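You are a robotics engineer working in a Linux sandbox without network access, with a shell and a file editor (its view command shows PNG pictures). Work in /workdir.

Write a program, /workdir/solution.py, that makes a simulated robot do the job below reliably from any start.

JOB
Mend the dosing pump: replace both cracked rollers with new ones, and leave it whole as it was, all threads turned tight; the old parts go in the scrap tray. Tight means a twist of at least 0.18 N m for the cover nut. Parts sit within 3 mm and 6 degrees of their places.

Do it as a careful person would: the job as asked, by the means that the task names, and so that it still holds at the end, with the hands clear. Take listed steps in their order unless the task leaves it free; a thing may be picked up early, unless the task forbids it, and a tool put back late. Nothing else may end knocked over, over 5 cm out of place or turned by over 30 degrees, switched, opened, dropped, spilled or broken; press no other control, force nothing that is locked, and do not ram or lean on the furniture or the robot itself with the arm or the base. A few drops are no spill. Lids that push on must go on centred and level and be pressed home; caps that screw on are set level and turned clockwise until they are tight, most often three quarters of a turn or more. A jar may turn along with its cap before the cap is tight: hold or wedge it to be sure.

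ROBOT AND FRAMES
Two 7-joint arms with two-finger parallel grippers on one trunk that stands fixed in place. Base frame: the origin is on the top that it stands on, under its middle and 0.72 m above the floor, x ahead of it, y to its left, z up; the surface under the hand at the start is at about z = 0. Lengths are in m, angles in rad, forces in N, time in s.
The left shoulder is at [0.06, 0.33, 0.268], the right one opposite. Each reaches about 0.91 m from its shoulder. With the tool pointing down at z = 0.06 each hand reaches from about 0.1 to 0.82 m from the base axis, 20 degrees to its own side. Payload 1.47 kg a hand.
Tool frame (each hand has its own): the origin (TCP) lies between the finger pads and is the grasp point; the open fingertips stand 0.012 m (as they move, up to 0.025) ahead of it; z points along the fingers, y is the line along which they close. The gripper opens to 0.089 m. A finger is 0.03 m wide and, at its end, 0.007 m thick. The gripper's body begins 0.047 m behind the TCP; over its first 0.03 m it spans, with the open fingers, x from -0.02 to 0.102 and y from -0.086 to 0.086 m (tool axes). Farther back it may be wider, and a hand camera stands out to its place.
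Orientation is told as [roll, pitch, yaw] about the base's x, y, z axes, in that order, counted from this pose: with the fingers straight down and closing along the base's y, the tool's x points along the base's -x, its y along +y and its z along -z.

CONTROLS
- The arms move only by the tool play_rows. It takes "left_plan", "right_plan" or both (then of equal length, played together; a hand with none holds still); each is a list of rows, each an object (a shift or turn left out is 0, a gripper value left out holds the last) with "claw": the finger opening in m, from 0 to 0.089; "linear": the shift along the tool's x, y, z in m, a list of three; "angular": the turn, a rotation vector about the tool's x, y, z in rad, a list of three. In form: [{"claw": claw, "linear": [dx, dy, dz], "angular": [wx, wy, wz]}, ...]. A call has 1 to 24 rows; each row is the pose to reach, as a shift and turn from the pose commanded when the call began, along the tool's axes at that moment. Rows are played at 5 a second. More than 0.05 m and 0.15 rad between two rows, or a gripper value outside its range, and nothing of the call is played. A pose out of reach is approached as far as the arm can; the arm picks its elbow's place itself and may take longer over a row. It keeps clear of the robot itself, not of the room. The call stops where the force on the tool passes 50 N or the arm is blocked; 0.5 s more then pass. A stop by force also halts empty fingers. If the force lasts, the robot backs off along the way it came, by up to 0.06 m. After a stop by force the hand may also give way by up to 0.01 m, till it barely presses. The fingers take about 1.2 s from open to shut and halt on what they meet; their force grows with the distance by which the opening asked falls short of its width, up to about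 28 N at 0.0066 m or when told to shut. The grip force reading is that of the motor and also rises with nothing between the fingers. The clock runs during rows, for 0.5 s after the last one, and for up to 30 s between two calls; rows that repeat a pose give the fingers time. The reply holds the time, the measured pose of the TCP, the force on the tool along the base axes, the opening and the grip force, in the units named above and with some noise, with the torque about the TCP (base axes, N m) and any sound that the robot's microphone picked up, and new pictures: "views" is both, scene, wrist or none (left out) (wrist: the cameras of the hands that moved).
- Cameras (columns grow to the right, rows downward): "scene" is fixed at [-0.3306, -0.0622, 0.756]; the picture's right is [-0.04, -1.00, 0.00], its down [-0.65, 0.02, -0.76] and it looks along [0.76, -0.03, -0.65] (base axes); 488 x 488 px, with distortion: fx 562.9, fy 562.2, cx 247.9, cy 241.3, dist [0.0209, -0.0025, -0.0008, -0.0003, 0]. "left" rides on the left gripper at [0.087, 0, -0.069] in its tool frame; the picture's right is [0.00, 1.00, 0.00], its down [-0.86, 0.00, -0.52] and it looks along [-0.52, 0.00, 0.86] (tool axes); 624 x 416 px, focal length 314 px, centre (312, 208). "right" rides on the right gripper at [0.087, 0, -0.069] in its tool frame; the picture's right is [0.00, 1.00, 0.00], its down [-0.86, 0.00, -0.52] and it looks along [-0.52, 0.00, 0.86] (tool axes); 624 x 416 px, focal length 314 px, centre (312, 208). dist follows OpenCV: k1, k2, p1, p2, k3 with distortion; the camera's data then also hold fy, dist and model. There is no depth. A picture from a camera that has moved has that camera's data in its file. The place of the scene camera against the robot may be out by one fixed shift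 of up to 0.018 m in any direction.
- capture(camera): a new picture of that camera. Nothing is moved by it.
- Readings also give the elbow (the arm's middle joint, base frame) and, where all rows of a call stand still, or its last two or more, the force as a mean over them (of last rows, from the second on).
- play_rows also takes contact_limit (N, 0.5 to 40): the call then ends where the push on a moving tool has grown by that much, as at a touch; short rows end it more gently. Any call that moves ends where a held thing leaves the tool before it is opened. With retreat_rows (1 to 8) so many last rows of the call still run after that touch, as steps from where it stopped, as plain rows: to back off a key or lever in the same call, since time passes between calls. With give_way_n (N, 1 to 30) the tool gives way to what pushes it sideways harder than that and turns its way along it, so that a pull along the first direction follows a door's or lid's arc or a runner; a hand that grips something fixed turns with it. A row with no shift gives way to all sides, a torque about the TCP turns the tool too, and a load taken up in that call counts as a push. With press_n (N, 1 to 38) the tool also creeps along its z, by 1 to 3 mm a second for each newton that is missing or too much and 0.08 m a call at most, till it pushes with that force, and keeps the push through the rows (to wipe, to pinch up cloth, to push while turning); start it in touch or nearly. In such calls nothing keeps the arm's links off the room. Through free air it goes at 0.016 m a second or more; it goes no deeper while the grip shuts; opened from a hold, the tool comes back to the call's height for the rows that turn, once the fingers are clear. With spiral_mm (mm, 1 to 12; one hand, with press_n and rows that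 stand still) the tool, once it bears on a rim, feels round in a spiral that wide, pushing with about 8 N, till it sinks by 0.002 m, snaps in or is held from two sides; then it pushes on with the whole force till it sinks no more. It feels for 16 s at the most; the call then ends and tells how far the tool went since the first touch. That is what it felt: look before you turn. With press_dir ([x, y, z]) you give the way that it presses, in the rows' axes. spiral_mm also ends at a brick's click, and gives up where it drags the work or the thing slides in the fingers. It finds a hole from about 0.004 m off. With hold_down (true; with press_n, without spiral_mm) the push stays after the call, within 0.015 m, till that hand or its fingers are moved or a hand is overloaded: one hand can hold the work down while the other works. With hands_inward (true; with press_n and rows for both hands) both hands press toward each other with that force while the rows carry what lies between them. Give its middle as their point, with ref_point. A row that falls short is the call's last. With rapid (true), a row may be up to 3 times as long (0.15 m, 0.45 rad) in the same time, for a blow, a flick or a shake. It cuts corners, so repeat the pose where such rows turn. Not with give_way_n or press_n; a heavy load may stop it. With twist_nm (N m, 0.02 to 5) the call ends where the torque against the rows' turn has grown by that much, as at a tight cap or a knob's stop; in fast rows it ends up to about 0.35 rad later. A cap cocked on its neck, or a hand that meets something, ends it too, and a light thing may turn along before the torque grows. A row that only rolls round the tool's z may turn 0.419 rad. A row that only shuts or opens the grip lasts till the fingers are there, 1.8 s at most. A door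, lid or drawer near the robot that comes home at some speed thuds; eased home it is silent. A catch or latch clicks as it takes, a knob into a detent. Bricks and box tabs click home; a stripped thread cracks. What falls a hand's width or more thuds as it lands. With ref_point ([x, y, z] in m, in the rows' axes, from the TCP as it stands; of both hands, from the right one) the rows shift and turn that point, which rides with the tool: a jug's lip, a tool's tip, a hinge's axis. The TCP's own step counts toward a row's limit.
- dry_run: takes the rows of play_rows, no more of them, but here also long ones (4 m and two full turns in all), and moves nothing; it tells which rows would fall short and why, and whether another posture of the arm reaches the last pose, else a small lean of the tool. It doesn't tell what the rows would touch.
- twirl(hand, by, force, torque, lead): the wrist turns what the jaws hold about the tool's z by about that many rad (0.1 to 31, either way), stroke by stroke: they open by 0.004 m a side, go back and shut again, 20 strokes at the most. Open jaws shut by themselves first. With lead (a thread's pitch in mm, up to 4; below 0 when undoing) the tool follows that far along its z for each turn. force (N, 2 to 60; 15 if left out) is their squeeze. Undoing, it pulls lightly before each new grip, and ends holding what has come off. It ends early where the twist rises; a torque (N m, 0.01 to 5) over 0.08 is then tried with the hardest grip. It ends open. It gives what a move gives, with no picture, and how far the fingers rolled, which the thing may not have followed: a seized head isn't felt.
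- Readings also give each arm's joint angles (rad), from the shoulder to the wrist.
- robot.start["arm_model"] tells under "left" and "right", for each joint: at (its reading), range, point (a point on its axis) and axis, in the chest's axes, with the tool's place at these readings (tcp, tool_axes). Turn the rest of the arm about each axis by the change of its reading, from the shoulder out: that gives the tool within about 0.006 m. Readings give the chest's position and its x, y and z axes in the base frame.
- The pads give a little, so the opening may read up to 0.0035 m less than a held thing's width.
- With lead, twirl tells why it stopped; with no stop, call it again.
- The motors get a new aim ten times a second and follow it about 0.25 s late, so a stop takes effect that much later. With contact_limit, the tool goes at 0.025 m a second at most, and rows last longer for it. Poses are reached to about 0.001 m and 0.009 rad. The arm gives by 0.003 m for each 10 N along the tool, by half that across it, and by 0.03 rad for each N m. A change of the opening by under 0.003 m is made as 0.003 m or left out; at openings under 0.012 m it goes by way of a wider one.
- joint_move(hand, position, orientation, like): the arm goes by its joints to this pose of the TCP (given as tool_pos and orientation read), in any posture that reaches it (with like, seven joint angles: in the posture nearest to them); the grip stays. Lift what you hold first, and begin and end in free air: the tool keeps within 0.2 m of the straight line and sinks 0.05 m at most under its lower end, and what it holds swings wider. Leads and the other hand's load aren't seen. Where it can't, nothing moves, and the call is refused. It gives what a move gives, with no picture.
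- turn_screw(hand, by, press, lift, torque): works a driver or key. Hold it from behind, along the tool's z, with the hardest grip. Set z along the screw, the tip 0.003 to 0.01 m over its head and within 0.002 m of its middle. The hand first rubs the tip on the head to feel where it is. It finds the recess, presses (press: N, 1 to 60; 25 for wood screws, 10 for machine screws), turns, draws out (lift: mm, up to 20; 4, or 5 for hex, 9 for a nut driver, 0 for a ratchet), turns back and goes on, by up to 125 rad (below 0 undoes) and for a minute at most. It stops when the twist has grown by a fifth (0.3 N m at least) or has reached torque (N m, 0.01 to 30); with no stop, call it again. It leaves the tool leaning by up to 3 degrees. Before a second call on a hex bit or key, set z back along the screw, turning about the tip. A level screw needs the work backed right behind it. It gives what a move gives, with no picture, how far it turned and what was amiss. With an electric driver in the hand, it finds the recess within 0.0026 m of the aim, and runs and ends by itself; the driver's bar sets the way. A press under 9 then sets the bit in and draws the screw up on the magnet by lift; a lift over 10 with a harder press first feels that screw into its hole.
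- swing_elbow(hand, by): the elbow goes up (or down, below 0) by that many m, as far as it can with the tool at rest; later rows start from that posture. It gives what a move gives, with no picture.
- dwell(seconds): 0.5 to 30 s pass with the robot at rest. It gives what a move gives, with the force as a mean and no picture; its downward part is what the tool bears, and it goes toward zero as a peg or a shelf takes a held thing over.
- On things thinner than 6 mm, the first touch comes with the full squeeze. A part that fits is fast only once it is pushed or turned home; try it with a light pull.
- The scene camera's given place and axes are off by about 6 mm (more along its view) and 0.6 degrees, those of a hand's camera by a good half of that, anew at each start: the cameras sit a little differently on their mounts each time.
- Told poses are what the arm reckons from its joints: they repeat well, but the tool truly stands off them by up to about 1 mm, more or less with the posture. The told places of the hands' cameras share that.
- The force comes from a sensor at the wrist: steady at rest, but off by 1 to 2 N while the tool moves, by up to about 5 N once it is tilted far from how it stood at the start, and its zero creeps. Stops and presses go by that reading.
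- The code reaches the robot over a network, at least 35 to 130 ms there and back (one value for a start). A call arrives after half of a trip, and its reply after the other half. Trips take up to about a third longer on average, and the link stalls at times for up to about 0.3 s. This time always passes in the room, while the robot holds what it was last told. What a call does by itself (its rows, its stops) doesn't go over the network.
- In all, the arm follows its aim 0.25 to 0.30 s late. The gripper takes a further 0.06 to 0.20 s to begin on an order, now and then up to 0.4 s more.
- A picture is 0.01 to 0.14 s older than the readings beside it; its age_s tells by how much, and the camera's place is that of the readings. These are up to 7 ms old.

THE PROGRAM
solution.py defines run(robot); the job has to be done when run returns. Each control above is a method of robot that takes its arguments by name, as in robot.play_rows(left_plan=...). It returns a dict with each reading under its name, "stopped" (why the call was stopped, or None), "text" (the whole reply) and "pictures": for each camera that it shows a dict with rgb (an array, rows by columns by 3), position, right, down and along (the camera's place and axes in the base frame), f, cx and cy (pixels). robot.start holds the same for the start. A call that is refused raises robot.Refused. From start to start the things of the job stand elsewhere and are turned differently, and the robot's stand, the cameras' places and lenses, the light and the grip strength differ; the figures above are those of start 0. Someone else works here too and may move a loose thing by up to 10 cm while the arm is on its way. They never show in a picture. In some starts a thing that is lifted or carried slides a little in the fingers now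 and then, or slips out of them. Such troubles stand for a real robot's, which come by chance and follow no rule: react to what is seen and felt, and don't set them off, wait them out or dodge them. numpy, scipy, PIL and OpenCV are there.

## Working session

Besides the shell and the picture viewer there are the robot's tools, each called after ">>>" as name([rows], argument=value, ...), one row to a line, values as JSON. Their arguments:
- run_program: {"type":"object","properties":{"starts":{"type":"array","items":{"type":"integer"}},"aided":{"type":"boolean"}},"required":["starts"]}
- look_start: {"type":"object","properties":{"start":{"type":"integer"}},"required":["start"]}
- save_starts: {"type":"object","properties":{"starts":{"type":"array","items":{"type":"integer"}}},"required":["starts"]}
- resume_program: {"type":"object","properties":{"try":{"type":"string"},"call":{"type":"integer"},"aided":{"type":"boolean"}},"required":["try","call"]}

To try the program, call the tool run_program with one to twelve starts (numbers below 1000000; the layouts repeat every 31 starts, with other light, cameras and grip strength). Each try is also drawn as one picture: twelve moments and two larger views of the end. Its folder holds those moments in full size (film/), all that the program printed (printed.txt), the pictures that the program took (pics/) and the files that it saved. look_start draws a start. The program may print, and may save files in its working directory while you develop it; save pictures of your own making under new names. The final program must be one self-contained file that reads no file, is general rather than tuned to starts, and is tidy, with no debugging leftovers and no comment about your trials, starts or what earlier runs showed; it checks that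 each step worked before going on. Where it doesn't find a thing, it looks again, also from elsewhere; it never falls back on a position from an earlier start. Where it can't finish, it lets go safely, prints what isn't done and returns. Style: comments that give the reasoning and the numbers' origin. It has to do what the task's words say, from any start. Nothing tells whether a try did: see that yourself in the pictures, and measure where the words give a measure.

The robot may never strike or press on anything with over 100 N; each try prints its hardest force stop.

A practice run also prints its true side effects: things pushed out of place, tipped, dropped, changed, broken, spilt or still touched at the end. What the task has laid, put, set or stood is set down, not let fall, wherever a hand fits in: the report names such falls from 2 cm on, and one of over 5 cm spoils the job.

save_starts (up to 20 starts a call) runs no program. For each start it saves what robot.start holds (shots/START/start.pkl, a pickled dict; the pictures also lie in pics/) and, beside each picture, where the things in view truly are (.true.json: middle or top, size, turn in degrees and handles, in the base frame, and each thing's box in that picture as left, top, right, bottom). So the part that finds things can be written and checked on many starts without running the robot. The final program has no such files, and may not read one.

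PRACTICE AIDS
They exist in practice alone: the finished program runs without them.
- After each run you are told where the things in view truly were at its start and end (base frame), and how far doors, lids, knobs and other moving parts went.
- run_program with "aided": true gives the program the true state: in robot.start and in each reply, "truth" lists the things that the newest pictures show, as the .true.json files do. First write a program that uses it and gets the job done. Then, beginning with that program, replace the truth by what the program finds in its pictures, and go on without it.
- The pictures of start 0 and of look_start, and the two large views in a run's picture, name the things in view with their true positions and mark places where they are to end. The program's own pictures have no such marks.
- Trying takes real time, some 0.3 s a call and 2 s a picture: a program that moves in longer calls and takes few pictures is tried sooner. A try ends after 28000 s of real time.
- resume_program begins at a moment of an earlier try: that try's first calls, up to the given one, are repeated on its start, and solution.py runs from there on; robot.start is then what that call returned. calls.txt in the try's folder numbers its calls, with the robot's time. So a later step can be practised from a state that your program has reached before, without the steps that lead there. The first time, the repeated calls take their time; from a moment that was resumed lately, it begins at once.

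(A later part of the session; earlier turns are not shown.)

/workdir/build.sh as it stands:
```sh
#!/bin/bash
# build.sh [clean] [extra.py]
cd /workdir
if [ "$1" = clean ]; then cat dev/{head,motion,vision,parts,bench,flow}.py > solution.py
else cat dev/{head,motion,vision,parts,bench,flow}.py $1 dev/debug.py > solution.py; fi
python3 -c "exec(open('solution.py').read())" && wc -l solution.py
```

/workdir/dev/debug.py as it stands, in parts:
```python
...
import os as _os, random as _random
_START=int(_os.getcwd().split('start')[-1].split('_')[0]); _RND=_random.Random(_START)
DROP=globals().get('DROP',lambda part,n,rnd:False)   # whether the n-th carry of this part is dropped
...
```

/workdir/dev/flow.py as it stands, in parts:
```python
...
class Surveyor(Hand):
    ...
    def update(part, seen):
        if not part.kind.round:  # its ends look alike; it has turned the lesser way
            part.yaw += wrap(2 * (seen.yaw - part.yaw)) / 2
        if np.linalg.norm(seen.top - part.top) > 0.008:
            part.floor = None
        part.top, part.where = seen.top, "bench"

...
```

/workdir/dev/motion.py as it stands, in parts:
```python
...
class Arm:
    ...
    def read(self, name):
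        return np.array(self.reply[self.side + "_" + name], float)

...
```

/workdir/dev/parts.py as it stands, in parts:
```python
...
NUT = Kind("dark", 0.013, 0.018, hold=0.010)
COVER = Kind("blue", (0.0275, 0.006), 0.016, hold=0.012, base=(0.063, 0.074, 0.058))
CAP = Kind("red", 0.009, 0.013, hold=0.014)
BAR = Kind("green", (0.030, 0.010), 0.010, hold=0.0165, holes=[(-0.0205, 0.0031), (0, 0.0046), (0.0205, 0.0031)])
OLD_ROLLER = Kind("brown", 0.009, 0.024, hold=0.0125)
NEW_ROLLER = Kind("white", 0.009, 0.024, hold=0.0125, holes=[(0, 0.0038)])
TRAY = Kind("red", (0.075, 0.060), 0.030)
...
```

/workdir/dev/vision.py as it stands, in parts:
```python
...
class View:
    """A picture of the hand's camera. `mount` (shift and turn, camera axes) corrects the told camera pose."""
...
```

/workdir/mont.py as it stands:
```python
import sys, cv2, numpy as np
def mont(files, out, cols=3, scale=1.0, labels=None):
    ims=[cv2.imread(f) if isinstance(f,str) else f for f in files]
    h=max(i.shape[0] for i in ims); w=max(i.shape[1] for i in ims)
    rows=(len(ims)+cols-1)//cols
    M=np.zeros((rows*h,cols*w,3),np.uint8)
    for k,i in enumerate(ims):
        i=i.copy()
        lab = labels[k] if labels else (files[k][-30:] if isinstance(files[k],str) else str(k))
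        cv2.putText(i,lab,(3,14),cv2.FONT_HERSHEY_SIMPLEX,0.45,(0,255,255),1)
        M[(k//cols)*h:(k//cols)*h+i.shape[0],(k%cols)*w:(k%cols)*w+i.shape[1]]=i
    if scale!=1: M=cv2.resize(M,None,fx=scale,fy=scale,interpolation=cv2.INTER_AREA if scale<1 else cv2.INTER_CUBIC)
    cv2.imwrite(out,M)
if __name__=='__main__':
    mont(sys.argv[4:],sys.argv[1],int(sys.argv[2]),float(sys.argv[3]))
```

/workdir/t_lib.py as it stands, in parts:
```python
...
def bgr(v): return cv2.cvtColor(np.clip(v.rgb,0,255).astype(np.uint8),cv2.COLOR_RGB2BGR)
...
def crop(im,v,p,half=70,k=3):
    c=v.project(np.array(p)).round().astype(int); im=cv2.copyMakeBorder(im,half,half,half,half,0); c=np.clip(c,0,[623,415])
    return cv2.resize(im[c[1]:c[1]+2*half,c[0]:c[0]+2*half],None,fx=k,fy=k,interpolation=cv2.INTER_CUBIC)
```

>>> run_program(starts=[157,159], aided=true)

```text
start 157: the program ran to its end; ended at 401 s after 231 calls; force stops 0; side effects: none; picture: runs/025_start157/film.png
truly, at the start (base frame, m): pump tube middle [0.26, -0.15, 0.063], turned -90.0 degrees; roller middle [0.179, -0.009, 0.015], turned 63.0 degrees; roller middle [0.24, 0.106, 0.015], turned -109.0 degrees; rotor bar middle [0.272, -0.15, 0.082], turned -90.0 degrees; pump cover middle [0.262, -0.15, 0.088], turned -90.0 degrees; rotor cap middle [0.272, -0.15, 0.094], turned -90.0 degrees; cover nut middle [0.262, -0.088, 0.118], turned -90.0 degrees; cover nut middle [0.262, -0.212, 0.118], turned -90.0 degrees; cracked roller middle [0.272, -0.129, 0.065], turned -90.0 degrees; cracked roller middle [0.272, -0.171, 0.065], turned -90.0 degrees; scrap top [0.255, 0.24, 0.007], turned -90.0 degrees; leaflet middle [0.553, -0.011, 0.133], turned -87.0 degrees; scrap screen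 middle [0.348, -0.442, 0.017], turned 1.0 degrees; scrap tray middle [0.255, 0.24, 0.018], turned -90.0 degrees
truly, at the end (base frame, m): pump tube middle [0.26, -0.15, 0.063], turned -90.0 degrees; roller middle [0.096, -0.145, 0.009], turned 88.0 degrees; roller middle [0.3, -0.003, 0.012], turned -74.0 degrees; rotor bar middle [0.272, -0.15, 0.082], turned -90.0 degrees; pump cover middle [0.325, 0.436, 0.037], turned 0.0 degrees; rotor cap middle [0.233, -0.13, 0.06], turned -116.0 degrees; cover nut middle [0.273, 0.45, 0.067], turned 68.0 degrees; cover nut middle [0.375, 0.479, 0.071], turned 84.0 degrees; cracked roller middle [0.272, -0.129, 0.065], turned -90.0 degrees; cracked roller middle [0.272, -0.171, 0.065], turned -90.0 degrees; scrap top [0.255, 0.24, 0.007], turned -90.0 degrees; scrap screen middle [0.348, -0.442, 0.017], turned 1.0 degrees; leaflet middle [0.553, -0.011, 0.133], turned -87.0 degrees; scrap screen middle [0.35, -0.603, 0.017], turned -1.0 degrees; rinse arm middle [0.257, -0.565, 0.014], turned -90.0 degrees; wash arm middle [0.193, -0.56, 0.016], turned -90.0 degrees
DROP new roller ([0.3, -0.003, 0.012], 'uv', [-147.0, 38.0], 'tilt', 90, 'from hand', 120.0) 4
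Trying again: the nut slipped out of the fingers
DROP nut ([0.277, -0.1, 0.118], 'uv', [-50.0, 15.0], 'tilt', 0, 'from hand', 38.0) 4
Trying again: the nut slipped out of the fingers
DROP nut ([0.306, -0.2, 0.122], 'uv', [50.0, 44.0], 'tilt', 87, 'from hand', 4.0) 4
Trying again: the rotor cap slipped out of the fingers
DROP rotor cap ([0.233, -0.13, 0.06], 'uv', [-20.0, -29.0], 'tilt', 90, 'from hand', 77.0) 4
Trying again: the rotor bar slipped out of the fingers
DROP rotor bar ([0.272, -0.15, 0.082], 'uv', [0.0, 10.0], 'tilt', 0, 'from hand', 64.0) 4
GUARD ABORT
calls 231 dry 47 robot 401 s wall 254 s

start 159: the program ran to its end; ended at 318 s after 168 calls; force stops 0; side effects: none; picture: runs/025_start159/film.png
truly, at the start (base frame, m): pump tube middle [0.26, -0.15, 0.063], turned -90.0 degrees; roller middle [0.268, -0.286, 0.014], turned -110.0 degrees; roller middle [0.08, -0.035, 0.012], turned 158.0 degrees; rotor bar middle [0.272, -0.15, 0.082], turned -90.0 degrees; pump cover middle [0.262, -0.15, 0.088], turned -90.0 degrees; rotor cap middle [0.272, -0.15, 0.094], turned -90.0 degrees; cover nut middle [0.262, -0.088, 0.118], turned -90.0 degrees; cover nut middle [0.262, -0.212, 0.118], turned -90.0 degrees; cracked roller middle [0.272, -0.129, 0.065], turned -90.0 degrees; cracked roller middle [0.272, -0.171, 0.065], turned -90.0 degrees; scrap top [0.255, 0.24, 0.007], turned -90.0 degrees; leaflet middle [0.588, -0.045, 0.133], turned -101.0 degrees; scrap screen middle [0.348, -0.442, 0.017], turned 1.0 degrees; scrap tray middle [0.255, 0.24, 0.018], turned -90.0 degrees
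truly, at the end (base frame, m): pump tube middle [0.26, -0.15, 0.063], turned -90.0 degrees; roller middle [0.268, -0.286, 0.014], turned -110.0 degrees; roller middle [0.101, -0.018, 0.009], turned 142.0 degrees; rotor bar middle [0.272, -0.15, 0.082], turned -90.0 degrees; pump cover middle [0.262, -0.147, 0.105], turned -89.0 degrees; rotor cap middle [0.272, -0.15, 0.094], turned -90.0 degrees; cover nut middle [0.395, -0.15, 0.012], turned -68.0 degrees; cover nut middle [0.405, 0.04, 0.012], turned -176.0 degrees; cracked roller middle [0.272, -0.129, 0.065], turned -90.0 degrees; cracked roller middle [0.272, -0.171, 0.065], turned -90.0 degrees; scrap top [0.255, 0.24, 0.007], turned -90.0 degrees; scrap screen middle [0.348, -0.442, 0.017], turned 1.0 degrees; leaflet middle [0.588, -0.045, 0.133], turned -101.0 degrees; scrap screen middle [0.35, -0.603, 0.017], turned -1.0 degrees; rinse arm middle [0.257, -0.565, 0.014], turned -90.0 degrees; wash arm middle [0.193, -0.56, 0.016], turned -90.0 degrees
Trying again: the new roller slipped out of the fingers
DROP new roller ([0.101, -0.018, 0.009], 'uv', [-132.0, -161.0], 'tilt', 90, 'from hand', 168.0) 4
DROP new roller ([0.268, -0.286, 0.014], 'uv', [136.0, 7.0], 'tilt', 14, 'from hand', 5.0) 4
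Trying again: the cover slipped out of the fingers
DROP cover ([0.262, -0.147, 0.105], 'uv', [-3.0, 0.0], 'tilt', 0, 'from hand', 3.0) 4
GUARD ABORT
calls 168 dry 29 robot 318 s wall 210 s
```

```bash
cd /workdir; sed -i "s/_START=int(_os.getcwd().split('start')\[-1\].split('_')\[0\])/_START=int((re.findall(r'start(\\\\d+)',_os.getcwd()) or [0])[0])/" dev/debug.py; grep -n "_START=" dev/debug.py; ./build.sh dev/data.py; grep -h "ranked\|approach ->" runs/025_start157/log.txt | cut -c1-170 | head -40
```

```text
10:_START=int((re.findall(r'start(\d+)',_os.getcwd()) or [0])[0]); _RND=_random.Random(_START)
1681 solution.py
[3 4s]   approach -> ([250.0, 31.0, 380.0], 0, 0.45, 0.0, 'room', [1000.0, 1000.0, 135.0], 'q', [0.7, -0.2, 0.1, 1.8, 0.3, 1.8, -2.3])
[8 15s]   approach -> ([257.0, -152.0, 190.0], 0, 0.0, 0.0, 'room', [51.0, 1000.0, 120.0], 'q', [0.9, 0.2, 0.4, 1.9, -0.1, 1.0, -1.9])
[12 21s]   approach -> ([257.0, -152.0, 190.0], 180, 0.0, 0.0, 'room', [51.0, 1000.0, 144.0], 'q', [1.1, 0.2, 0.0, 1.9, -0.0, 1.0, 1.2])
[16 29s]   approach -> ([242.0, -170.0, 360.0], 0, 0.45, 0.0, 'room', [1000.0, 1000.0, 122.0], 'q', [1.0, 0.4, 0.1, 1.2, 0.4, 1.8, -2.0])
[19 32s]   approach -> ([259.0, 133.0, 360.0], 0, 0.45, 0.0, 'room', [1000.0, 1000.0, 162.0], 'q', [0.7, -0.4, -0.2, 2.0, 0.2, 1.9, -2.5])
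[20 32s]   ranked 199 of 468 2.1 s
[22 41s]   approach -> ([178.0, -8.0, 40.0], 80, 0.0, 0.0, 'room', [19.0, 142.0, 57.0], 'q', [0.4, -0.2, 0.8, 2.6, 0.2, 0.6, -0.7])
[28 47s]   ranked 36 of 108 0.4 s
[36 60s]   approach -> ([230.0, -144.0, 260.0], 0, 0.45, 0.0, 'room', [1000.0, 195.0, 137.0], 'q', [0.5, 0.3, 0.6, 1.6, 0.2, 1.4, -2.1])
[37 60s]   ranked 21 of 21 0.1 s
[39 63s]   approach -> ([115.0, -152.0, 85.0], -20, 0.0, 0.0, 'room', [41.0, 189.0, 49.0], 'q', [0.8, 0.3, 0.7, 2.1, -0.3, 0.8, -1.8])
[40 63s]   ranked 21 of 21 0.0 s
[43 69s]   approach -> ([95.0, -125.0, 85.0], 94, 0.0, 0.0, 'room', [36.0, 192.0, 33.0], 'q', [1.0, 0.2, 0.5, 2.3, -0.1, 0.8, 0.1])
[44 69s]   ranked 21 of 21 0.1 s
[46 74s]   approach -> ([79.0, -155.0, 85.0], -151, 0.0, 0.0, 'room', [47.0, 189.0, 51.0], 'q', [1.2, 0.2, 0.3, 2.2, -0.1, 0.8, 2.1])
[47 74s]   ranked 421 of 468 2.0 s
[49 80s]   approach -> ([238.0, 107.0, 40.0], 130, 0.0, 0.0, 'room', [43.0, 126.0, 140.0], 'q', [1.0, -0.4, -0.1, 2.9, -0.1, 0.6, 0.1])
[55 86s]   ranked 24 of 108 0.4 s
[61 98s]   approach -> ([342.0, -116.0, 260.0], 0, 0.45, 0.0, 'room', [1000.0, 111.0, 230.0], 'q', [0.8, 0.4, 0.1, 1.4, 0.3, 1.6, -2.3])
[62 98s]   ranked 21 of 21 0.1 s
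[64 102s]   approach -> ([319.0, 1.0, 88.0], 11, 0.0, 0.0, 'room', [19.0, 55.0, 157.0], 'q', [0.8, 0.0, 0.1, 2.4, 0.0, 0.7, -2.0])
[65 102s]   ranked 21 of 21 0.1 s
[67 106s]   approach -> ([288.0, 13.0, 88.0], 126, 0.0, 0.0, 'room', [41.0, 68.0, 173.0], 'q', [0.8, -0.1, 0.2, 2.5, 0.0, 0.7, -0.0])
[68 106s]   ranked 21 of 21 0.1 s
[70 110s]   approach -> ([290.0, -20.0, 88.0], -120, 0.0, 0.0, 'room', [18.0, 61.0, 171.0], 'q', [0.7, 0.0, 0.2, 2.4, -0.0, 0.7, 2.0])
[73 115s]   approach -> ([262.0, -88.0, 137.0], 116, 0.0, 0.0, 'room', [3.0, 106.0, 168.0], 'q', [0.8, 0.0, 0.3, 2.1, -0.0, 1.0, 0.0])
[105 182s]   ranked 22 of 108 0.4 s
[112 196s]   approach -> ([307.0, -124.0, 260.0], 0, 0.45, 0.0, 'room', [1000.0, 135.0, 200.0], 'q', [0.6, 0.4, 0.3, 1.5, 0.2, 1.5, -2.2])
[113 196s]   ranked 21 of 21 0.0 s
[115 199s]   approach -> ([297.0, -99.0, 194.0], 2, 0.0, 0.0, 'room', [47.0, 121.0, 154.0], 'q', [0.7, 0.1, 0.4, 2.0, -0.0, 1.1, -2.0])
[116 199s]   ranked 21 of 21 0.0 s
[118 203s]   approach -> ([268.0, -82.0, 194.0], 117, 0.0, 0.0, 'room', [48.0, 123.0, 172.0], 'q', [0.8, -0.0, 0.4, 2.1, 0.0, 1.1, -0.0])
[119 203s]   ranked 21 of 21 0.0 s
[121 208s]   approach -> ([265.0, -115.0, 194.0], -129, 0.0, 0.0, 'room', [44.0, 134.0, 166.0], 'q', [0.8, 0.1, 0.4, 2.0, -0.0, 1.1, 2.1])
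[124 212s]   approach -> ([262.0, -212.0, 137.0], 110, 0.0, 0.0, 'room', [3.0, 124.0, 99.0], 'q', [0.8, 0.4, 0.5, 1.6, -0.2, 1.1, 0.1])
[160 287s]   ranked 21 of 108 0.5 s
[167 300s]   approach -> ([307.0, -204.0, 260.0], 0, 0.45, 0.0, 'room', [1000.0, 180.0, 150.0], 'q', [0.6, 0.7, 0.6, 1.1, 0.0, 1.6, -2.0])
[168 300s]   ranked 21 of 21 0.0 s
[170 303s]   approach -> ([326.0, -200.0, 198.0], 0, 0.0, 0.0, 'room', [1000.0, 151.0, 128.0], 'q', [0.7, 0.5, 0.6, 1.5, -0.3, 1.2, -1.9])
[171 303s]   ranked 21 of 21 0.0 s
```

>>> run_program(starts=[158,160,161,162,163,164,165,166,167,168,169,170], aided=true)

```text
start 158: the program ran to its end; ended at 247 s after 111 calls; force stops 0; side effects: none; picture: runs/026_start158/film.png
truly, at the start (base frame, m): pump tube middle [0.361, -0.205, 0.063], turned -45.0 degrees; roller middle [0.29, -0.052, 0.015], turned -97.0 degrees; roller middle [0.25, -0.173, 0.015], turned -2.0 degrees; rotor bar middle [0.369, -0.197, 0.082], turned -45.0 degrees; pump cover middle [0.362, -0.204, 0.088], turned -45.0 degrees; rotor cap middle [0.369, -0.197, 0.094], turned -45.0 degrees; cover nut middle [0.318, -0.16, 0.118], turned -45.0 degrees; cover nut middle [0.406, -0.247, 0.118], turned -45.0 degrees; cracked roller middle [0.355, -0.182, 0.065], turned -45.0 degrees; cracked roller middle [0.384, -0.211, 0.065], turned -45.0 degrees; scrap top [0.192, -0.004, 0.007], turned -35.0 degrees; leaflet middle [0.461, 0.089, 0.133], turned -43.0 degrees; scrap screen middle [0.629, -0.349, 0.017], turned 46.0 degrees; scrap tray middle [0.192, -0.004, 0.018], turned -35.0 degrees; rinse arm middle [0.652, -0.501, 0.014], turned -45.0 degrees; wash arm middle [0.603, -0.542, 0.016], turned -45.0 degrees
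truly, at the end (base frame, m): pump tube middle [0.361, -0.205, 0.063], turned -45.0 degrees; roller middle [0.221, -0.185, 0.015], turned -37.0 degrees; roller middle [0.25, -0.173, 0.015], turned -2.0 degrees; rotor bar middle [0.369, -0.197, 0.082], turned -45.0 degrees; pump cover middle [0.362, -0.204, 0.088], turned -45.0 degrees; rotor cap middle [0.369, -0.197, 0.094], turned -45.0 degrees; cover nut middle [0.318, -0.16, 0.118], turned -45.0 degrees; cover nut middle [0.406, -0.247, 0.118], turned -45.0 degrees; cracked roller middle [0.355, -0.182, 0.065], turned -45.0 degrees; cracked roller middle [0.384, -0.211, 0.065], turned -45.0 degrees; scrap top [0.192, -0.004, 0.007], turned -35.0 degrees; leaflet middle [0.461, 0.089, 0.133], turned -43.0 degrees
    pose = self.hover_over(part)
  File "solution.py", line 1228, in hover_over
    return self.approach(self.ranked(choices, kind.width + 0.008, part), HOVER, kind.width + 0.008)
           ~~~~~~~~~~~~~^^^^^^^^^^^^^^^^^^^^^^^^^^^^^^^^^^^^^^^^^^^^^^^^^^^^^^^^^^^^^^^^^^^^^^^^^^^
  File "solution.py", line 1626, in g
    try: r=f(self,*a,**kw)
           ~^^^^^^^^^^^^^^
  File "solution.py", line 914, in approach
    raise NoWay("the %s arm has no way there" % self.arm.side)
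<run_path>.NoWay: the right arm has no way there
calls 111 dry 37 robot 247 s wall 170 s

start 160: the program ran to its end; ended at 417 s after 215 calls; force stops 0; side effects: dp nut on the floor; picture: runs/026_start160/film.png
truly, at the start (base frame, m): pump tube middle [0.361, -0.276, 0.063], turned -45.0 degrees; roller middle [0.287, -0.137, 0.015], turned -172.0 degrees; roller middle [0.251, -0.206, 0.015], turned 178.0 degrees; rotor bar middle [0.369, -0.267, 0.082], turned -45.0 degrees; pump cover middle [0.362, -0.274, 0.088], turned -45.0 degrees; rotor cap middle [0.369, -0.267, 0.094], turned -45.0 degrees; cover nut middle [0.318, -0.231, 0.118], turned -45.0 degrees; cover nut middle [0.406, -0.318, 0.118], turned -45.0 degrees; cracked roller middle [0.355, -0.253, 0.065], turned -45.0 degrees; cracked roller middle [0.384, -0.282, 0.065], turned -45.0 degrees; scrap top [0.116, -0.163, 0.007], turned 16.0 degrees; leaflet middle [0.464, 0.0, 0.133], turned -47.0 degrees; scrap tray middle [0.116, -0.163, 0.018], turned 16.0 degrees
truly, at the end (base frame, m): pump tube middle [0.361, -0.276, 0.063], turned -45.0 degrees; roller middle [0.293, 0.006, 0.012], turned 95.0 degrees; roller middle [0.236, -0.147, 0.012], turned -49.0 degrees; rotor bar middle [0.369, -0.267, 0.082], turned -45.0 degrees; pump cover middle [0.247, -0.391, 0.062], turned -23.0 degrees; rotor cap middle [0.369, -0.267, 0.094], turned -45.0 degrees; cover nut middle [0.169, -0.37, 0.009], turned 163.0 degrees; cover nut middle [-0.526, -0.765, -0.711], turned -66.0 degrees; cracked roller middle [0.355, -0.253, 0.065], turned -45.0 degrees; cracked roller middle [0.384, -0.282, 0.065], turned -45.0 degrees; scrap top [0.116, -0.163, 0.007], turned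 16.0 degrees; scrap tray middle [0.116, -0.163, 0.018], turned 16.0 degrees; scrap screen middle [0.629, -0.42, 0.017], turned 46.0 degrees; leaflet middle [0.464, 0.0, 0.133], turned -47.0 degrees; wash arm middle [0.603, -0.613, 0.016], turned -45.0 degrees
DROP new roller ([0.268, -0.183, 0.012], 'uv', [-131.0, -2.0], 'tilt', 90, 'from hand', 97.0) 4
Trying again: the new roller slipped out of the fingers
DROP new roller ([0.293, 0.006, 0.012], 'uv', [-247.0, 150.0], 'tilt', 90, 'from hand', 343.0) 4
Trying again: the nut slipped out of the fingers
DROP nut ([0.341, -0.233, 0.118], 'uv', [-44.0, 14.0], 'tilt', 0, 'from hand', 26.0) 4
Trying again: the nut slipped out of the fingers
DROP nut ([0.422, -0.311, 0.118], 'uv', [68.0, 16.0], 'tilt', 0, 'from hand', 17.0) 4
Trying again: the cover slipped out of the fingers
DROP cover ([0.247, -0.391, 0.062], 'uv', [0.0, -164.0], 'tilt', 68, 'from hand', 93.0) 4
GUARD ABORT
calls 215 dry 40 robot 417 s wall 237 s

start 161: the simulator could not run this start; take another

start 162: the program ran to its end; ended at 332 s after 196 calls; force stops 0; side effects: none; picture: runs/026_start162/film.png
truly, at the start (base frame, m): pump tube middle [0.26, -0.15, 0.063], turned -90.0 degrees; roller middle [0.12, -0.066, 0.012], turned 179.0 degrees; rotor bar middle [0.272, -0.15, 0.082], turned -90.0 degrees; pump cover middle [0.262, -0.15, 0.088], turned -90.0 degrees; rotor cap middle [0.272, -0.15, 0.094], turned -90.0 degrees; cover nut middle [0.262, -0.088, 0.118], turned -90.0 degrees; cover nut middle [0.262, -0.212, 0.118], turned -90.0 degrees; cracked roller middle [0.272, -0.171, 0.065], turned -90.0 degrees; scrap top [0.182, 0.193, 0.007], turned 14.0 degrees; leaflet middle [0.577, -0.049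, 0.133], turned -82.0 degrees; scrap screen middle [0.348, -0.442, 0.017], turned 1.0 degrees
truly, at the end (base frame, m): pump tube middle [0.26, -0.15, 0.063], turned -90.0 degrees; roller middle [0.132, -0.249, 0.012], turned -31.0 degrees; roller middle [0.12, -0.066, 0.012], turned 179.0 degrees; rotor bar middle [0.272, -0.15, 0.082], turned -90.0 degrees; pump cover middle [0.263, -0.15, 0.101], turned -88.0 degrees; rotor cap middle [0.272, -0.15, 0.094], turned -90.0 degrees; cover nut middle [0.185, 0.02, 0.012], turned -154.0 degrees; cover nut middle [0.39, -0.145, 0.012], turned 15.0 degrees; cracked roller middle [0.272, -0.129, 0.065], turned -90.0 degrees; cracked roller middle [0.272, -0.171, 0.065], turned -90.0 degrees; scrap screen middle [0.348, -0.442, 0.017], turned 1.0 degrees; leaflet middle [0.577, -0.049, 0.133], turned -82.0 degrees; scrap screen middle [0.35, -0.603, 0.017], turned -1.0 degrees; scrap tray middle [0.182, 0.193, 0.018], turned 14.0 degrees; rinse arm middle [0.257, -0.565, 0.014], turned -90.0 degrees; wash arm middle [0.193, -0.56, 0.016], turned -90.0 degrees
Trying again: the new roller slipped out of the fingers
DROP new roller ([0.132, -0.249, 0.012], 'uv', [98.0, -130.0], 'tilt', 0, 'from hand', 23.0) 1
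DROP new roller ([0.12, -0.066, 0.012], 'uv', [-85.0, -141.0], 'tilt', 0, 'from hand', 1.0) 4
Trying again: the cover slipped out of the fingers
DROP cover ([0.263, -0.15, 0.101], 'uv', [-1.0, 1.0], 'tilt', 6, 'from hand', 47.0) 4
GUARD ABORT
calls 196 dry 43 robot 332 s wall 205 s

start 163: the program ran to its end; ended at 226 s after 277 calls; force stops 0; side effects: none; picture: runs/026_start163/film.png
truly, at the start (base frame, m): pump tube middle [0.26, -0.15, 0.063], turned -90.0 degrees; roller middle [0.153, -0.254, 0.012], turned 38.0 degrees; roller middle [0.237, 0.023, 0.015], turned -152.0 degrees; rotor bar middle [0.272, -0.15, 0.082], turned -90.0 degrees; pump cover middle [0.262, -0.15, 0.088], turned -90.0 degrees; rotor cap middle [0.272, -0.15, 0.094], turned -90.0 degrees; cover nut middle [0.262, -0.088, 0.118], turned -90.0 degrees; cover nut middle [0.262, -0.212, 0.118], turned -90.0 degrees; cracked roller middle [0.272, -0.171, 0.065], turned -90.0 degrees; scrap top [0.255, 0.24, 0.007], turned -90.0 degrees; leaflet middle [0.607, -0.031, 0.133], turned -88.0 degrees; scrap screen middle [0.348, -0.442, 0.017], turned 1.0 degrees; scrap tray middle [0.255, 0.24, 0.018], turned -90.0 degrees
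truly, at the end (base frame, m): pump tube middle [0.26, -0.15, 0.063], turned -90.0 degrees; roller middle [0.218, -0.19, 0.121], turned 21.0 degrees; roller middle [0.305, -0.027, 0.012], turned 21.0 degrees; rotor bar middle [0.272, -0.15, 0.082], turned -90.0 degrees; pump cover middle [0.262, -0.15, 0.088], turned -90.0 degrees; rotor cap middle [0.272, -0.15, 0.094], turned -90.0 degrees; cover nut middle [0.392, -0.089, 0.012], turned 126.0 degrees; cover nut middle [0.262, -0.212, 0.118], turned -90.0 degrees; cracked roller middle [0.272, -0.171, 0.065], turned -90.0 degrees; scrap top [0.255, 0.24, 0.007], turned -90.0 degrees; leaflet middle [0.607, -0.031, 0.133], turned -88.0 degrees; scrap screen middle [0.348, -0.442, 0.017], turned 1.0 degrees; scrap tray middle [0.255, 0.24, 0.018], turned -90.0 degrees; scrap screen middle [0.35, -0.603, 0.017], turned -1.0 degrees; rinse arm middle [0.257, -0.565, 0.014], turned -90.0 degrees; wash arm middle [0.193, -0.56, 0.016], turned -90.0 degrees
           ~^^^^^^^^^^^^^^
  File "solution.py", line 1384, in reach_for
    self.lower_round(nut, self.approach(self.seat_poses(nut, nut.top[2] - nut.seat[2]), HOVER, NUT.width + 0.012))
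                          ~~~~~~~~~~~~~^^^^^^^^^^^^^^^^^^^^^^^^^^^^^^^^^^^^^^^^^^^^^^^^^^^^^^^^^^^^^^^^^^^^^^^^^^
  File "solution.py", line 1626, in g
    try: r=f(self,*a,**kw)
           ~^^^^^^^^^^^^^^
  File "solution.py", line 914, in approach
    raise NoWay("the %s arm has no way there" % self.arm.side)
<run_path>.NoWay: the left arm has no way there
calls 277 dry 181 robot 218 s wall 195 s

start 164: the program ran to its end; ended at 395 s after 217 calls; force stops 0; side effects: none; picture: runs/026_start164/film.png
truly, at the start (base frame, m): pump tube middle [0.361, -0.276, 0.063], turned -45.0 degrees; roller middle [0.29, -0.094, 0.015], turned -43.0 degrees; roller middle [0.36, -0.106, 0.015], turned 179.0 degrees; rotor bar middle [0.369, -0.267, 0.082], turned -45.0 degrees; pump cover middle [0.362, -0.274, 0.088], turned -45.0 degrees; rotor cap middle [0.369, -0.267, 0.094], turned -45.0 degrees; cover nut middle [0.318, -0.231, 0.118], turned -45.0 degrees; cover nut middle [0.406, -0.318, 0.118], turned -45.0 degrees; cracked roller middle [0.355, -0.253, 0.065], turned -45.0 degrees; cracked roller middle [0.384, -0.282, 0.065], turned -45.0 degrees; leaflet middle [0.511, -0.031, 0.133], turned -51.0 degrees; scrap screen middle [0.629, -0.42, 0.017], turned 46.0 degrees; wash arm middle [0.603, -0.613, 0.016], turned -45.0 degrees
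truly, at the end (base frame, m): pump tube middle [0.361, -0.276, 0.063], turned -45.0 degrees; roller middle [0.59, -0.334, 0.009], turned -101.0 degrees; roller middle [0.353, -0.107, 0.015], turned 177.0 degrees; rotor bar middle [0.369, -0.267, 0.082], turned -45.0 degrees; pump cover middle [0.362, -0.274, 0.088], turned -45.0 degrees; rotor cap middle [0.369, -0.267, 0.094], turned -45.0 degrees; cover nut middle [0.353, -0.248, 0.118], turned 72.0 degrees; cover nut middle [0.459, -0.345, 0.016], turned -115.0 degrees; cracked roller middle [0.355, -0.253, 0.065], turned -45.0 degrees; cracked roller middle [0.384, -0.282, 0.065], turned -45.0 degrees; scrap top [0.087, -0.098, 0.007], turned 141.0 degrees; leaflet middle [0.511, -0.031, 0.133], turned -51.0 degrees; scrap screen middle [0.629, -0.42, 0.017], turned 46.0 degrees; scrap tray middle [0.087, -0.098, 0.018], turned 141.0 degrees
    ~~~~~~~~~~~~~~~~~~~~~~~~~~~~~~~~~~~~~~~~~~~~~~~~~~~~~^^^^^^
  File "solution.py", line 1626, in g
    try: r=f(self,*a,**kw)
           ~^^^^^^^^^^^^^^
  File "solution.py", line 1206, in take_out
    self.lower_round(part, pose)
    ~~~~~~~~~~~~~~~~^^^^^^^^^^^^
  File "solution.py", line 944, in lower_round
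    raise Failure("something is in the way of the fingers at the " + part.name)
<run_path>.Failure: something is in the way of the fingers at the cover
calls 217 dry 39 robot 395 s wall 226 s

start 165: the program ran to its end; ended at 331 s after 185 calls; force stops 0; side effects: none; picture: runs/026_start165/film.png
truly, at the start (base frame, m): pump tube middle [0.15, 0.04, 0.063], turned 180.0 degrees; roller middle [0.32, 0.072, 0.015], turned -143.0 degrees; roller middle [0.313, 0.015, 0.015], turned -7.0 degrees; rotor bar middle [0.15, 0.028, 0.082], turned 180.0 degrees; pump cover middle [0.15, 0.038, 0.088], turned 180.0 degrees; rotor cap middle [0.15, 0.028, 0.094], turned 180.0 degrees; cover nut middle [0.212, 0.038, 0.118], turned 180.0 degrees; cover nut middle [0.088, 0.038, 0.118], turned 180.0 degrees; cracked roller middle [0.17, 0.028, 0.065], turned 180.0 degrees; cracked roller middle [0.129, 0.028, 0.065], turned 180.0 degrees; scrap top [0.54, 0.045, 0.007], turned 180.0 degrees; leaflet middle [0.371, -0.266, 0.134], turned 164.0 degrees; scrap tray middle [0.54, 0.045, 0.018], turned 180.0 degrees
truly, at the end (base frame, m): pump tube middle [0.15, 0.04, 0.063], turned 180.0 degrees; roller middle [0.303, 0.013, 0.018], turned -8.0 degrees; rotor bar middle [0.15, 0.028, 0.082], turned 180.0 degrees; pump cover middle [0.15, 0.037, 0.088], turned 180.0 degrees; rotor cap middle [0.15, 0.028, 0.094], turned 180.0 degrees; cover nut middle [0.13, -0.105, 0.012], turned -122.0 degrees; cover nut middle [0.367, 0.183, 0.009], turned -18.0 degrees; cracked roller middle [0.17, 0.028, 0.065], turned 180.0 degrees; cracked roller middle [0.129, 0.028, 0.065], turned 180.0 degrees; scrap top [0.54, 0.045, 0.007], turned 180.0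 degrees; scrap screen middle [-0.142, -0.048, 0.017], turned -89.0 degrees; leaflet middle [0.371, -0.266, 0.134], turned 164.0 degrees; rinse arm middle [-0.265, 0.043, 0.014], turned 180.0 degrees
Trying again: the new roller slipped out of the fingers
DROP new roller ([0.303, 0.013, 0.018], 'uv', [-152.0, 24.0], 'tilt', 37, 'from hand', 52.0) 4
Trying again: the cover slipped out of the fingers
DROP cover ([0.15, 0.037, 0.088], 'uv', [1.0, 0.0], 'tilt', 0, 'from hand', 1.0) 4
GUARD ABORT
calls 185 dry 26 robot 331 s wall 210 s

start 166: the program ran to its end; ended at 446 s after 267 calls; force stops 0; side effects: none; picture: runs/026_start166/film.png
truly, at the start (base frame, m): pump tube middle [0.26, -0.25, 0.063], turned -90.0 degrees; roller middle [0.333, -0.108, 0.015], turned 141.0 degrees; roller middle [0.377, -0.197, 0.015], turned -63.0 degrees; rotor bar middle [0.272, -0.25, 0.082], turned -90.0 degrees; pump cover middle [0.262, -0.25, 0.088], turned -90.0 degrees; rotor cap middle [0.272, -0.25, 0.094], turned -90.0 degrees; cover nut middle [0.262, -0.188, 0.118], turned -90.0 degrees; cover nut middle [0.262, -0.312, 0.118], turned -90.0 degrees; cracked roller middle [0.272, -0.229, 0.065], turned -90.0 degrees; cracked roller middle [0.272, -0.271, 0.065], turned -90.0 degrees; scrap top [0.162, -0.064, 0.007], turned 90.0 degrees; scrap screen middle [0.348, -0.542, 0.017], turned 1.0 degrees; leaflet middle [0.544, -0.031, 0.133], turned -87.0 degrees; scrap screen middle [0.35, -0.703, 0.017], turned -1.0 degrees; scrap tray middle [0.161, -0.064, 0.018], turned 90.0 degrees
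truly, at the end (base frame, m): pump tube middle [0.26, -0.25, 0.063], turned -90.0 degrees; roller middle [0.193, 0.043, 0.012], turned 102.0 degrees; roller middle [0.378, -0.197, 0.015], turned -66.0 degrees; rotor bar middle [0.272, -0.25, 0.082], turned -91.0 degrees; pump cover middle [0.305, 0.089, 0.04], turned -60.0 degrees; rotor cap middle [0.388, -0.101, 0.01], turned -70.0 degrees; cover nut middle [0.114, -0.185, 0.009], turned 141.0 degrees; cover nut middle [0.245, -0.138, 0.012], turned -138.0 degrees; cracked roller middle [0.272, -0.23, 0.065], turned -90.0 degrees; cracked roller middle [0.272, -0.271, 0.065], turned -90.0 degrees; scrap top [0.162, -0.064, 0.007], turned 90.0 degrees; scrap tray middle [0.161, -0.064, 0.018], turned 90.0 degrees; scrap screen middle [0.348, -0.542, 0.017], turned 1.0 degrees; leaflet middle [0.544, -0.031, 0.133], turned -87.0 degrees; scrap screen middle [0.35, -0.703, 0.017], turned -1.0 degrees; rinse arm middle [0.257, -0.665, 0.014], turned -90.0 degrees
DROP new roller ([0.193, 0.043, 0.012], 'uv', [-293.0, -68.0], 'tilt', 90, 'from hand', 28.0) 4
Trying again: the nut slipped out of the fingers
DROP nut ([0.114, -0.185, 0.009], 'uv', [-66.0, -148.0], 'tilt', 0, 'from hand', 5.0) 4
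Trying again: the nut slipped out of the fingers
DROP nut ([0.245, -0.138, 0.012], 'uv', [-112.0, -17.0], 'tilt', 0, 'from hand', 135.0) 4
Trying again: the rotor cap slipped out of the fingers
DROP rotor cap ([0.388, -0.101, 0.01], 'uv', [-148.0, 126.0], 'tilt', 180, 'from hand', 92.0) 4
Trying again: the rotor bar slipped out of the fingers
DROP rotor bar ([0.272, -0.25, 0.082], 'uv', [0.0, 9.0], 'tilt', 0, 'from hand', 64.0) 4
GUARD ABORT
calls 267 dry 75 robot 445 s wall 279 s

start 167: the program ran to its end; ended at 491 s after 285 calls; force stops 0; side effects: dp worn was dropped, not set down; dp worn was dropped, not set down; picture: runs/026_start167/film.png
truly, at the start (base frame, m): pump tube middle [0.21, -0.2, 0.063], turned -90.0 degrees; roller middle [0.358, -0.171, 0.015], turned 77.0 degrees; roller middle [0.101, -0.142, 0.012], turned 112.0 degrees; rotor bar middle [0.222, -0.2, 0.082], turned -90.0 degrees; pump cover middle [0.212, -0.2, 0.088], turned -90.0 degrees; rotor cap middle [0.222, -0.2, 0.094], turned -90.0 degrees; cover nut middle [0.212, -0.138, 0.118], turned -90.0 degrees; cover nut middle [0.212, -0.262, 0.118], turned -90.0 degrees; cracked roller middle [0.222, -0.179, 0.065], turned -90.0 degrees; scrap top [0.146, 0.055, 0.007], turned 86.0 degrees; scrap screen middle [0.298, -0.492, 0.017], turned 1.0 degrees; leaflet middle [0.536, -0.01, 0.133], turned -90.0 degrees; scrap screen middle [0.3, -0.653, 0.017], turned -1.0 degrees; rinse arm middle [0.207, -0.615, 0.014], turned -90.0 degrees; scrap tray middle [0.146, 0.055, 0.018], turned 86.0 degrees
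truly, at the end (base frame, m): pump tube middle [0.21, -0.2, 0.063], turned -90.0 degrees; roller middle [0.156, -0.046, 0.012], turned 31.0 degrees; roller middle [0.1, -0.131, 0.009], turned -170.0 degrees; rotor bar middle [0.262, -0.077, 0.008], turned 55.0 degrees; pump cover middle [0.306, 0.13, 0.04], turned -90.0 degrees; rotor cap middle [0.242, -0.022, 0.01], turned -70.0 degrees; cover nut middle [0.291, 0.169, 0.074], turned -46.0 degrees; cover nut middle [0.324, 0.197, 0.07], turned 151.0 degrees; cracked roller middle [0.156, 0.029, 0.019], turned -91.0 degrees; cracked roller middle [0.137, 0.028, 0.019], turned -36.0 degrees; scrap top [0.146, 0.055, 0.007], turned 86.0 degrees; scrap tray middle [0.146, 0.055, 0.018], turned 86.0 degrees; leaflet middle [0.536, -0.01, 0.133], turned -90.0 degrees; scrap screen middle [0.3, -0.653, 0.017], turned -1.0 degrees; scrap screen middle [0.298, -0.492, 0.017], turned 1.0 degrees; rinse arm middle [0.207, -0.615, 0.014], turned -90.0 degrees
Trying again: the nut slipped out of the fingers
DROP nut ([0.232, -0.134, 0.118], 'uv', [-66.0, 21.0], 'tilt', 0, 'from hand', 128.0) 4
Trying again: the rotor cap slipped out of the fingers
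DROP rotor cap ([0.242, -0.022, 0.01], 'uv', [-178.0, 31.0], 'tilt', 0, 'from hand', 55.0) 4
Trying again: the rotor bar slipped out of the fingers
DROP rotor bar ([0.262, -0.077, 0.008], 'uv', [-123.0, 51.0], 'tilt', 180, 'from hand', 52.0) 4
Trying again: the cracked roller slipped out of the fingers
DROP cracked roller ([0.156, 0.029, 0.019], 'uv', [-229.0, -55.0], 'tilt', 0, 'from hand', 29.0) 4
Trying again: the cracked roller slipped out of the fingers
DROP cracked roller ([0.137, 0.028, 0.019], 'uv', [-228.0, -74.0], 'tilt', 0, 'from hand', 31.0) 4
calls 285 dry 59 robot 491 s wall 295 s

start 168: the program ran to its end; ended at 331 s after 204 calls; force stops 0; side effects: none; picture: runs/026_start168/film.png
truly, at the start (base frame, m): pump tube middle [0.26, -0.15, 0.063], turned -90.0 degrees; roller middle [0.366, -0.216, 0.015], turned -20.0 degrees; roller middle [0.226, 0.122, 0.015], turned -76.0 degrees; rotor bar middle [0.272, -0.15, 0.082], turned -90.0 degrees; pump cover middle [0.262, -0.15, 0.088], turned -90.0 degrees; rotor cap middle [0.272, -0.15, 0.094], turned -90.0 degrees; cover nut middle [0.262, -0.088, 0.118], turned -90.0 degrees; cover nut middle [0.262, -0.212, 0.118], turned -90.0 degrees; cracked roller middle [0.272, -0.129, 0.065], turned -90.0 degrees; cracked roller middle [0.272, -0.171, 0.065], turned -90.0 degrees; scrap top [0.255, 0.24, 0.007], turned -90.0 degrees; leaflet middle [0.581, 0.041, 0.133], turned -84.0 degrees; scrap tray middle [0.255, 0.24, 0.018], turned -90.0 degrees; scrap screen middle [0.348, -0.442, 0.017], turned 1.0 degrees
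truly, at the end (base frame, m): pump tube middle [0.26, -0.15, 0.063], turned -90.0 degrees; roller middle [0.373, -0.239, 0.012], turned 17.0 degrees; roller middle [0.373, -0.132, 0.012], turned 135.0 degrees; rotor bar middle [0.272, -0.15, 0.082], turned -90.0 degrees; pump cover middle [0.263, -0.154, 0.105], turned -91.0 degrees; rotor cap middle [0.272, -0.15, 0.094], turned -90.0 degrees; cover nut middle [0.184, 0.014, 0.012], turned -49.0 degrees; cover nut middle [-0.071, -0.058, 0.009], turned 102.0 degrees; cracked roller middle [0.272, -0.129, 0.065], turned -90.0 degrees; cracked roller middle [0.272, -0.171, 0.065], turned -90.0 degrees; scrap top [0.255, 0.24, 0.007], turned -90.0 degrees; scrap screen middle [0.348, -0.442, 0.017], turned 1.0 degrees; leaflet middle [0.581, 0.041, 0.133], turned -84.0 degrees; scrap screen middle [0.35, -0.603, 0.017], turned -1.0 degrees; rinse arm middle [0.257, -0.565, 0.014], turned -90.0 degrees; wash arm middle [0.193, -0.56, 0.016], turned -90.0 degrees
Trying again: the new roller slipped out of the fingers
DROP new roller ([0.373, -0.132, 0.012], 'uv', [-18.0, 111.0], 'tilt', 90, 'from hand', 52.0) 4
Trying again: the new roller slipped out of the fingers
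DROP new roller ([0.373, -0.239, 0.012], 'uv', [89.0, 111.0], 'tilt', 90, 'from hand', 25.0) 4
Trying again: the nut slipped out of the fingers
DROP nut ([-0.071, -0.058, 0.009], 'uv', [-92.0, -333.0], 'tilt', 180, 'from hand', 212.0) 1
Trying again: the cover slipped out of the fingers
DROP cover ([0.263, -0.154, 0.105], 'uv', [4.0, 1.0], 'tilt', 0, 'from hand', 5.0) 4
GUARD ABORT
calls 204 dry 56 robot 331 s wall 213 s

start 169: the program ran to its end; ended at 544 s after 312 calls; force stops 0; side effects: dp worn was dropped, not set down; picture: runs/026_start169/film.png
truly, at the start (base frame, m): pump tube middle [0.21, -0.2, 0.063], turned -90.0 degrees; roller middle [0.169, -0.309, 0.015], turned -89.0 degrees; roller middle [0.153, -0.013, 0.015], turned -16.0 degrees; rotor bar middle [0.222, -0.2, 0.082], turned -90.0 degrees; pump cover middle [0.212, -0.2, 0.088], turned -90.0 degrees; rotor cap middle [0.222, -0.2, 0.094], turned -90.0 degrees; cover nut middle [0.212, -0.138, 0.118], turned -90.0 degrees; cover nut middle [0.212, -0.262, 0.118], turned -90.0 degrees; cracked roller middle [0.222, -0.179, 0.065], turned -90.0 degrees; cracked roller middle [0.222, -0.221, 0.065], turned -90.0 degrees; scrap top [0.176, 0.137, 0.007], turned -14.0 degrees; leaflet middle [0.527, -0.065, 0.133], turned -81.0 degrees; scrap screen middle [0.298, -0.492, 0.017], turned 1.0 degrees; scrap screen middle [0.3, -0.653, 0.017], turned -1.0 degrees; scrap tray middle [0.176, 0.137, 0.018], turned -14.0 degrees
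truly, at the end (base frame, m): pump tube middle [0.21, -0.2, 0.063], turned -90.0 degrees; roller middle [0.197, -0.313, 0.012], turned 48.0 degrees; roller middle [0.153, -0.013, 0.015], turned -16.0 degrees; rotor bar middle [0.339, -0.209, 0.008], turned -90.0 degrees; pump cover middle [0.291, -0.016, 0.04], turned -105.0 degrees; rotor cap middle [0.338, -0.228, 0.022], turned 58.0 degrees; cover nut middle [0.348, 0.004, 0.07], turned -147.0 degrees; cover nut middle [0.427, -0.204, 0.009], turned 137.0 degrees; cracked roller middle [0.057, -0.124, 0.009], turned -67.0 degrees; cracked roller middle [0.222, -0.22, 0.065], turned -92.0 degrees; scrap top [0.176, 0.137, 0.007], turned -14.0 degrees; scrap screen middle [0.298, -0.492, 0.017], turned 1.0 degrees; leaflet middle [0.527, -0.065, 0.133], turned -81.0 degrees; scrap tray middle [0.176, 0.137, 0.018], turned -14.0 degrees; scrap screen middle [0.3, -0.653, 0.017], turned -1.0 degrees; rinse arm middle [0.207, -0.615, 0.014], turned -90.0 degrees
Trying again: the nut slipped out of the fingers
DROP nut ([0.427, -0.204, 0.009], 'uv', [3.0, 216.0], 'tilt', 180, 'from hand', 106.0) 4
Trying again: the rotor cap slipped out of the fingers
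DROP rotor cap ([0.22, -0.215, 0.096], 'uv', [15.0, 9.0], 'tilt', 90, 'from hand', 36.0) 4
Trying again: the rotor bar slipped out of the fingers
DROP rotor bar ([0.339, -0.209, 0.008], 'uv', [9.0, 128.0], 'tilt', 0, 'from hand', 4.0) 4
Trying again: the cracked roller slipped out of the fingers
DROP cracked roller ([0.057, -0.124, 0.009], 'uv', [-75.0, -155.0], 'tilt', 90, 'from hand', 213.0) 4
Trying again: the cracked roller slipped out of the fingers
DROP cracked roller ([0.222, -0.22, 0.065], 'uv', [20.0, 11.0], 'tilt', 0, 'from hand', 1.0) 4
calls 312 dry 89 robot 544 s wall 345 s

start 170: the program ran to its end; ended at 518 s after 306 calls; force stops 0; side effects: dp worn was dropped, not set down; picture: runs/026_start170/film.png
truly, at the start (base frame, m): pump tube middle [0.21, -0.2, 0.063], turned -90.0 degrees; roller middle [0.168, -0.025, 0.015], turned 166.0 degrees; rotor bar middle [0.222, -0.2, 0.082], turned -90.0 degrees; pump cover middle [0.212, -0.2, 0.088], turned -90.0 degrees; rotor cap middle [0.222, -0.2, 0.094], turned -90.0 degrees; cover nut middle [0.212, -0.138, 0.118], turned -90.0 degrees; cover nut middle [0.212, -0.262, 0.118], turned -90.0 degrees; cracked roller middle [0.222, -0.179, 0.065], turned -90.0 degrees; cracked roller middle [0.222, -0.221, 0.065], turned -90.0 degrees; leaflet middle [0.549, -0.106, 0.133], turned -95.0 degrees; scrap screen middle [0.298, -0.492, 0.017], turned 1.0 degrees; scrap screen middle [0.3, -0.653, 0.017], turned -1.0 degrees; rinse arm middle [0.207, -0.615, 0.014], turned -90.0 degrees
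truly, at the end (base frame, m): pump tube middle [0.21, -0.2, 0.063], turned -90.0 degrees; roller middle [0.19, -0.047, 0.015], turned 171.0 degrees; roller middle [0.278, 0.067, 0.012], turned -177.0 degrees; rotor bar middle [0.235, -0.016, 0.008], turned 90.0 degrees; pump cover middle [0.34, 0.39, 0.037], turned 0.0 degrees; rotor cap middle [0.313, -0.014, 0.01], turned -60.0 degrees; cover nut middle [0.327, -0.213, 0.012], turned 67.0 degrees; cover nut middle [0.434, -0.157, 0.013], turned -78.0 degrees; cracked roller middle [0.19, -0.184, 0.06], turned 6.0 degrees; cracked roller middle [0.222, -0.22, 0.065], turned -90.0 degrees; scrap screen middle [0.298, -0.492, 0.017], turned 1.0 degrees; leaflet middle [0.549, -0.106, 0.133], turned -95.0 degrees; scrap tray middle [0.153, 0.138, 0.018], turned 85.0 degrees; scrap screen middle [0.3, -0.653, 0.017], turned -1.0 degrees; rinse arm middle [0.207, -0.615, 0.014], turned -90.0 degrees; wash arm middle [0.143, -0.61, 0.016], turned -90.0 degrees
Trying again: the nut slipped out of the fingers
DROP nut ([0.434, -0.157, 0.013], 'uv', [-40.0, 223.0], 'tilt', 87, 'from hand', 137.0) 4
Trying again: the rotor cap slipped out of the fingers
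DROP rotor cap ([0.313, -0.014, 0.01], 'uv', [-184.0, 104.0], 'tilt', 0, 'from hand', 51.0) 4
Trying again: the rotor bar slipped out of the fingers
DROP rotor bar ([0.235, -0.016, 0.008], 'uv', [-183.0, 26.0], 'tilt', 180, 'from hand', 38.0) 4
Trying again: the cracked roller slipped out of the fingers
DROP cracked roller ([0.19, -0.184, 0.06], 'uv', [-15.0, -21.0], 'tilt', 90, 'from hand', 133.0) 4
Trying again: the cracked roller slipped out of the fingers
DROP cracked roller ([0.222, -0.22, 0.065], 'uv', [21.0, 10.0], 'tilt', 0, 'from hand', 1.0) 4
calls 306 dry 85 robot 518 s wall 309 s
```

```bash
cd /workdir; cat > dset.py <<'E'
from t_lib import *
exec(open('dev/flow.py').read())
KINDS={'nut':NUT,'cover':COVER,'rotor cap':CAP,'rotor bar':BAR,'cracked roller':OLD_ROLLER,'new roller':NEW_ROLLER,'scrap tray':TRAY}
def samples(pat='02[56]'):
    out=[]
    for f in sorted(glob.glob('runs/%s_start*/data.pkl'%pat)):
        for k,d in enumerate(pickle.load(open(f,'rb'))):
            vs=[]
            for dd in d['views']:
                v=View.__new__(View); v.__dict__.update(dd); vs.append(v)
            d['views']=vs; d['id']=f.split('start')[1].split('/')[0]+'.%d'%k; d['kind']=KINDS[d['name']]
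            if d['truth']: d['c']=np.array(d['truth']['centre']); out.append(d)
    return out
def gam(im,g=.7): return np.clip((im/255.)**g*255,0,255).astype(np.uint8)
if __name__=='__main__':
    S=samples(); print(len(S))
    ims=[];lab=[]
    for d in S:
        if d['name'] in sys.argv[1].split(',') and len(d['views'])==4:
            for v in d['views'][:3]:
                ims.append(crop(gam(bgr(v)),v,d['c'],45,2)); lab.append(d['id']+' t%d'%d['truth']['tilt'])
    mont(ims,'v/a.png',9,1,lab)
E
python3 dset.py "new roller,cracked roller"; cp v/a.png v/b.png;  python3 dset.py "nut,rotor cap,rotor bar"
```

```text
60
60
```

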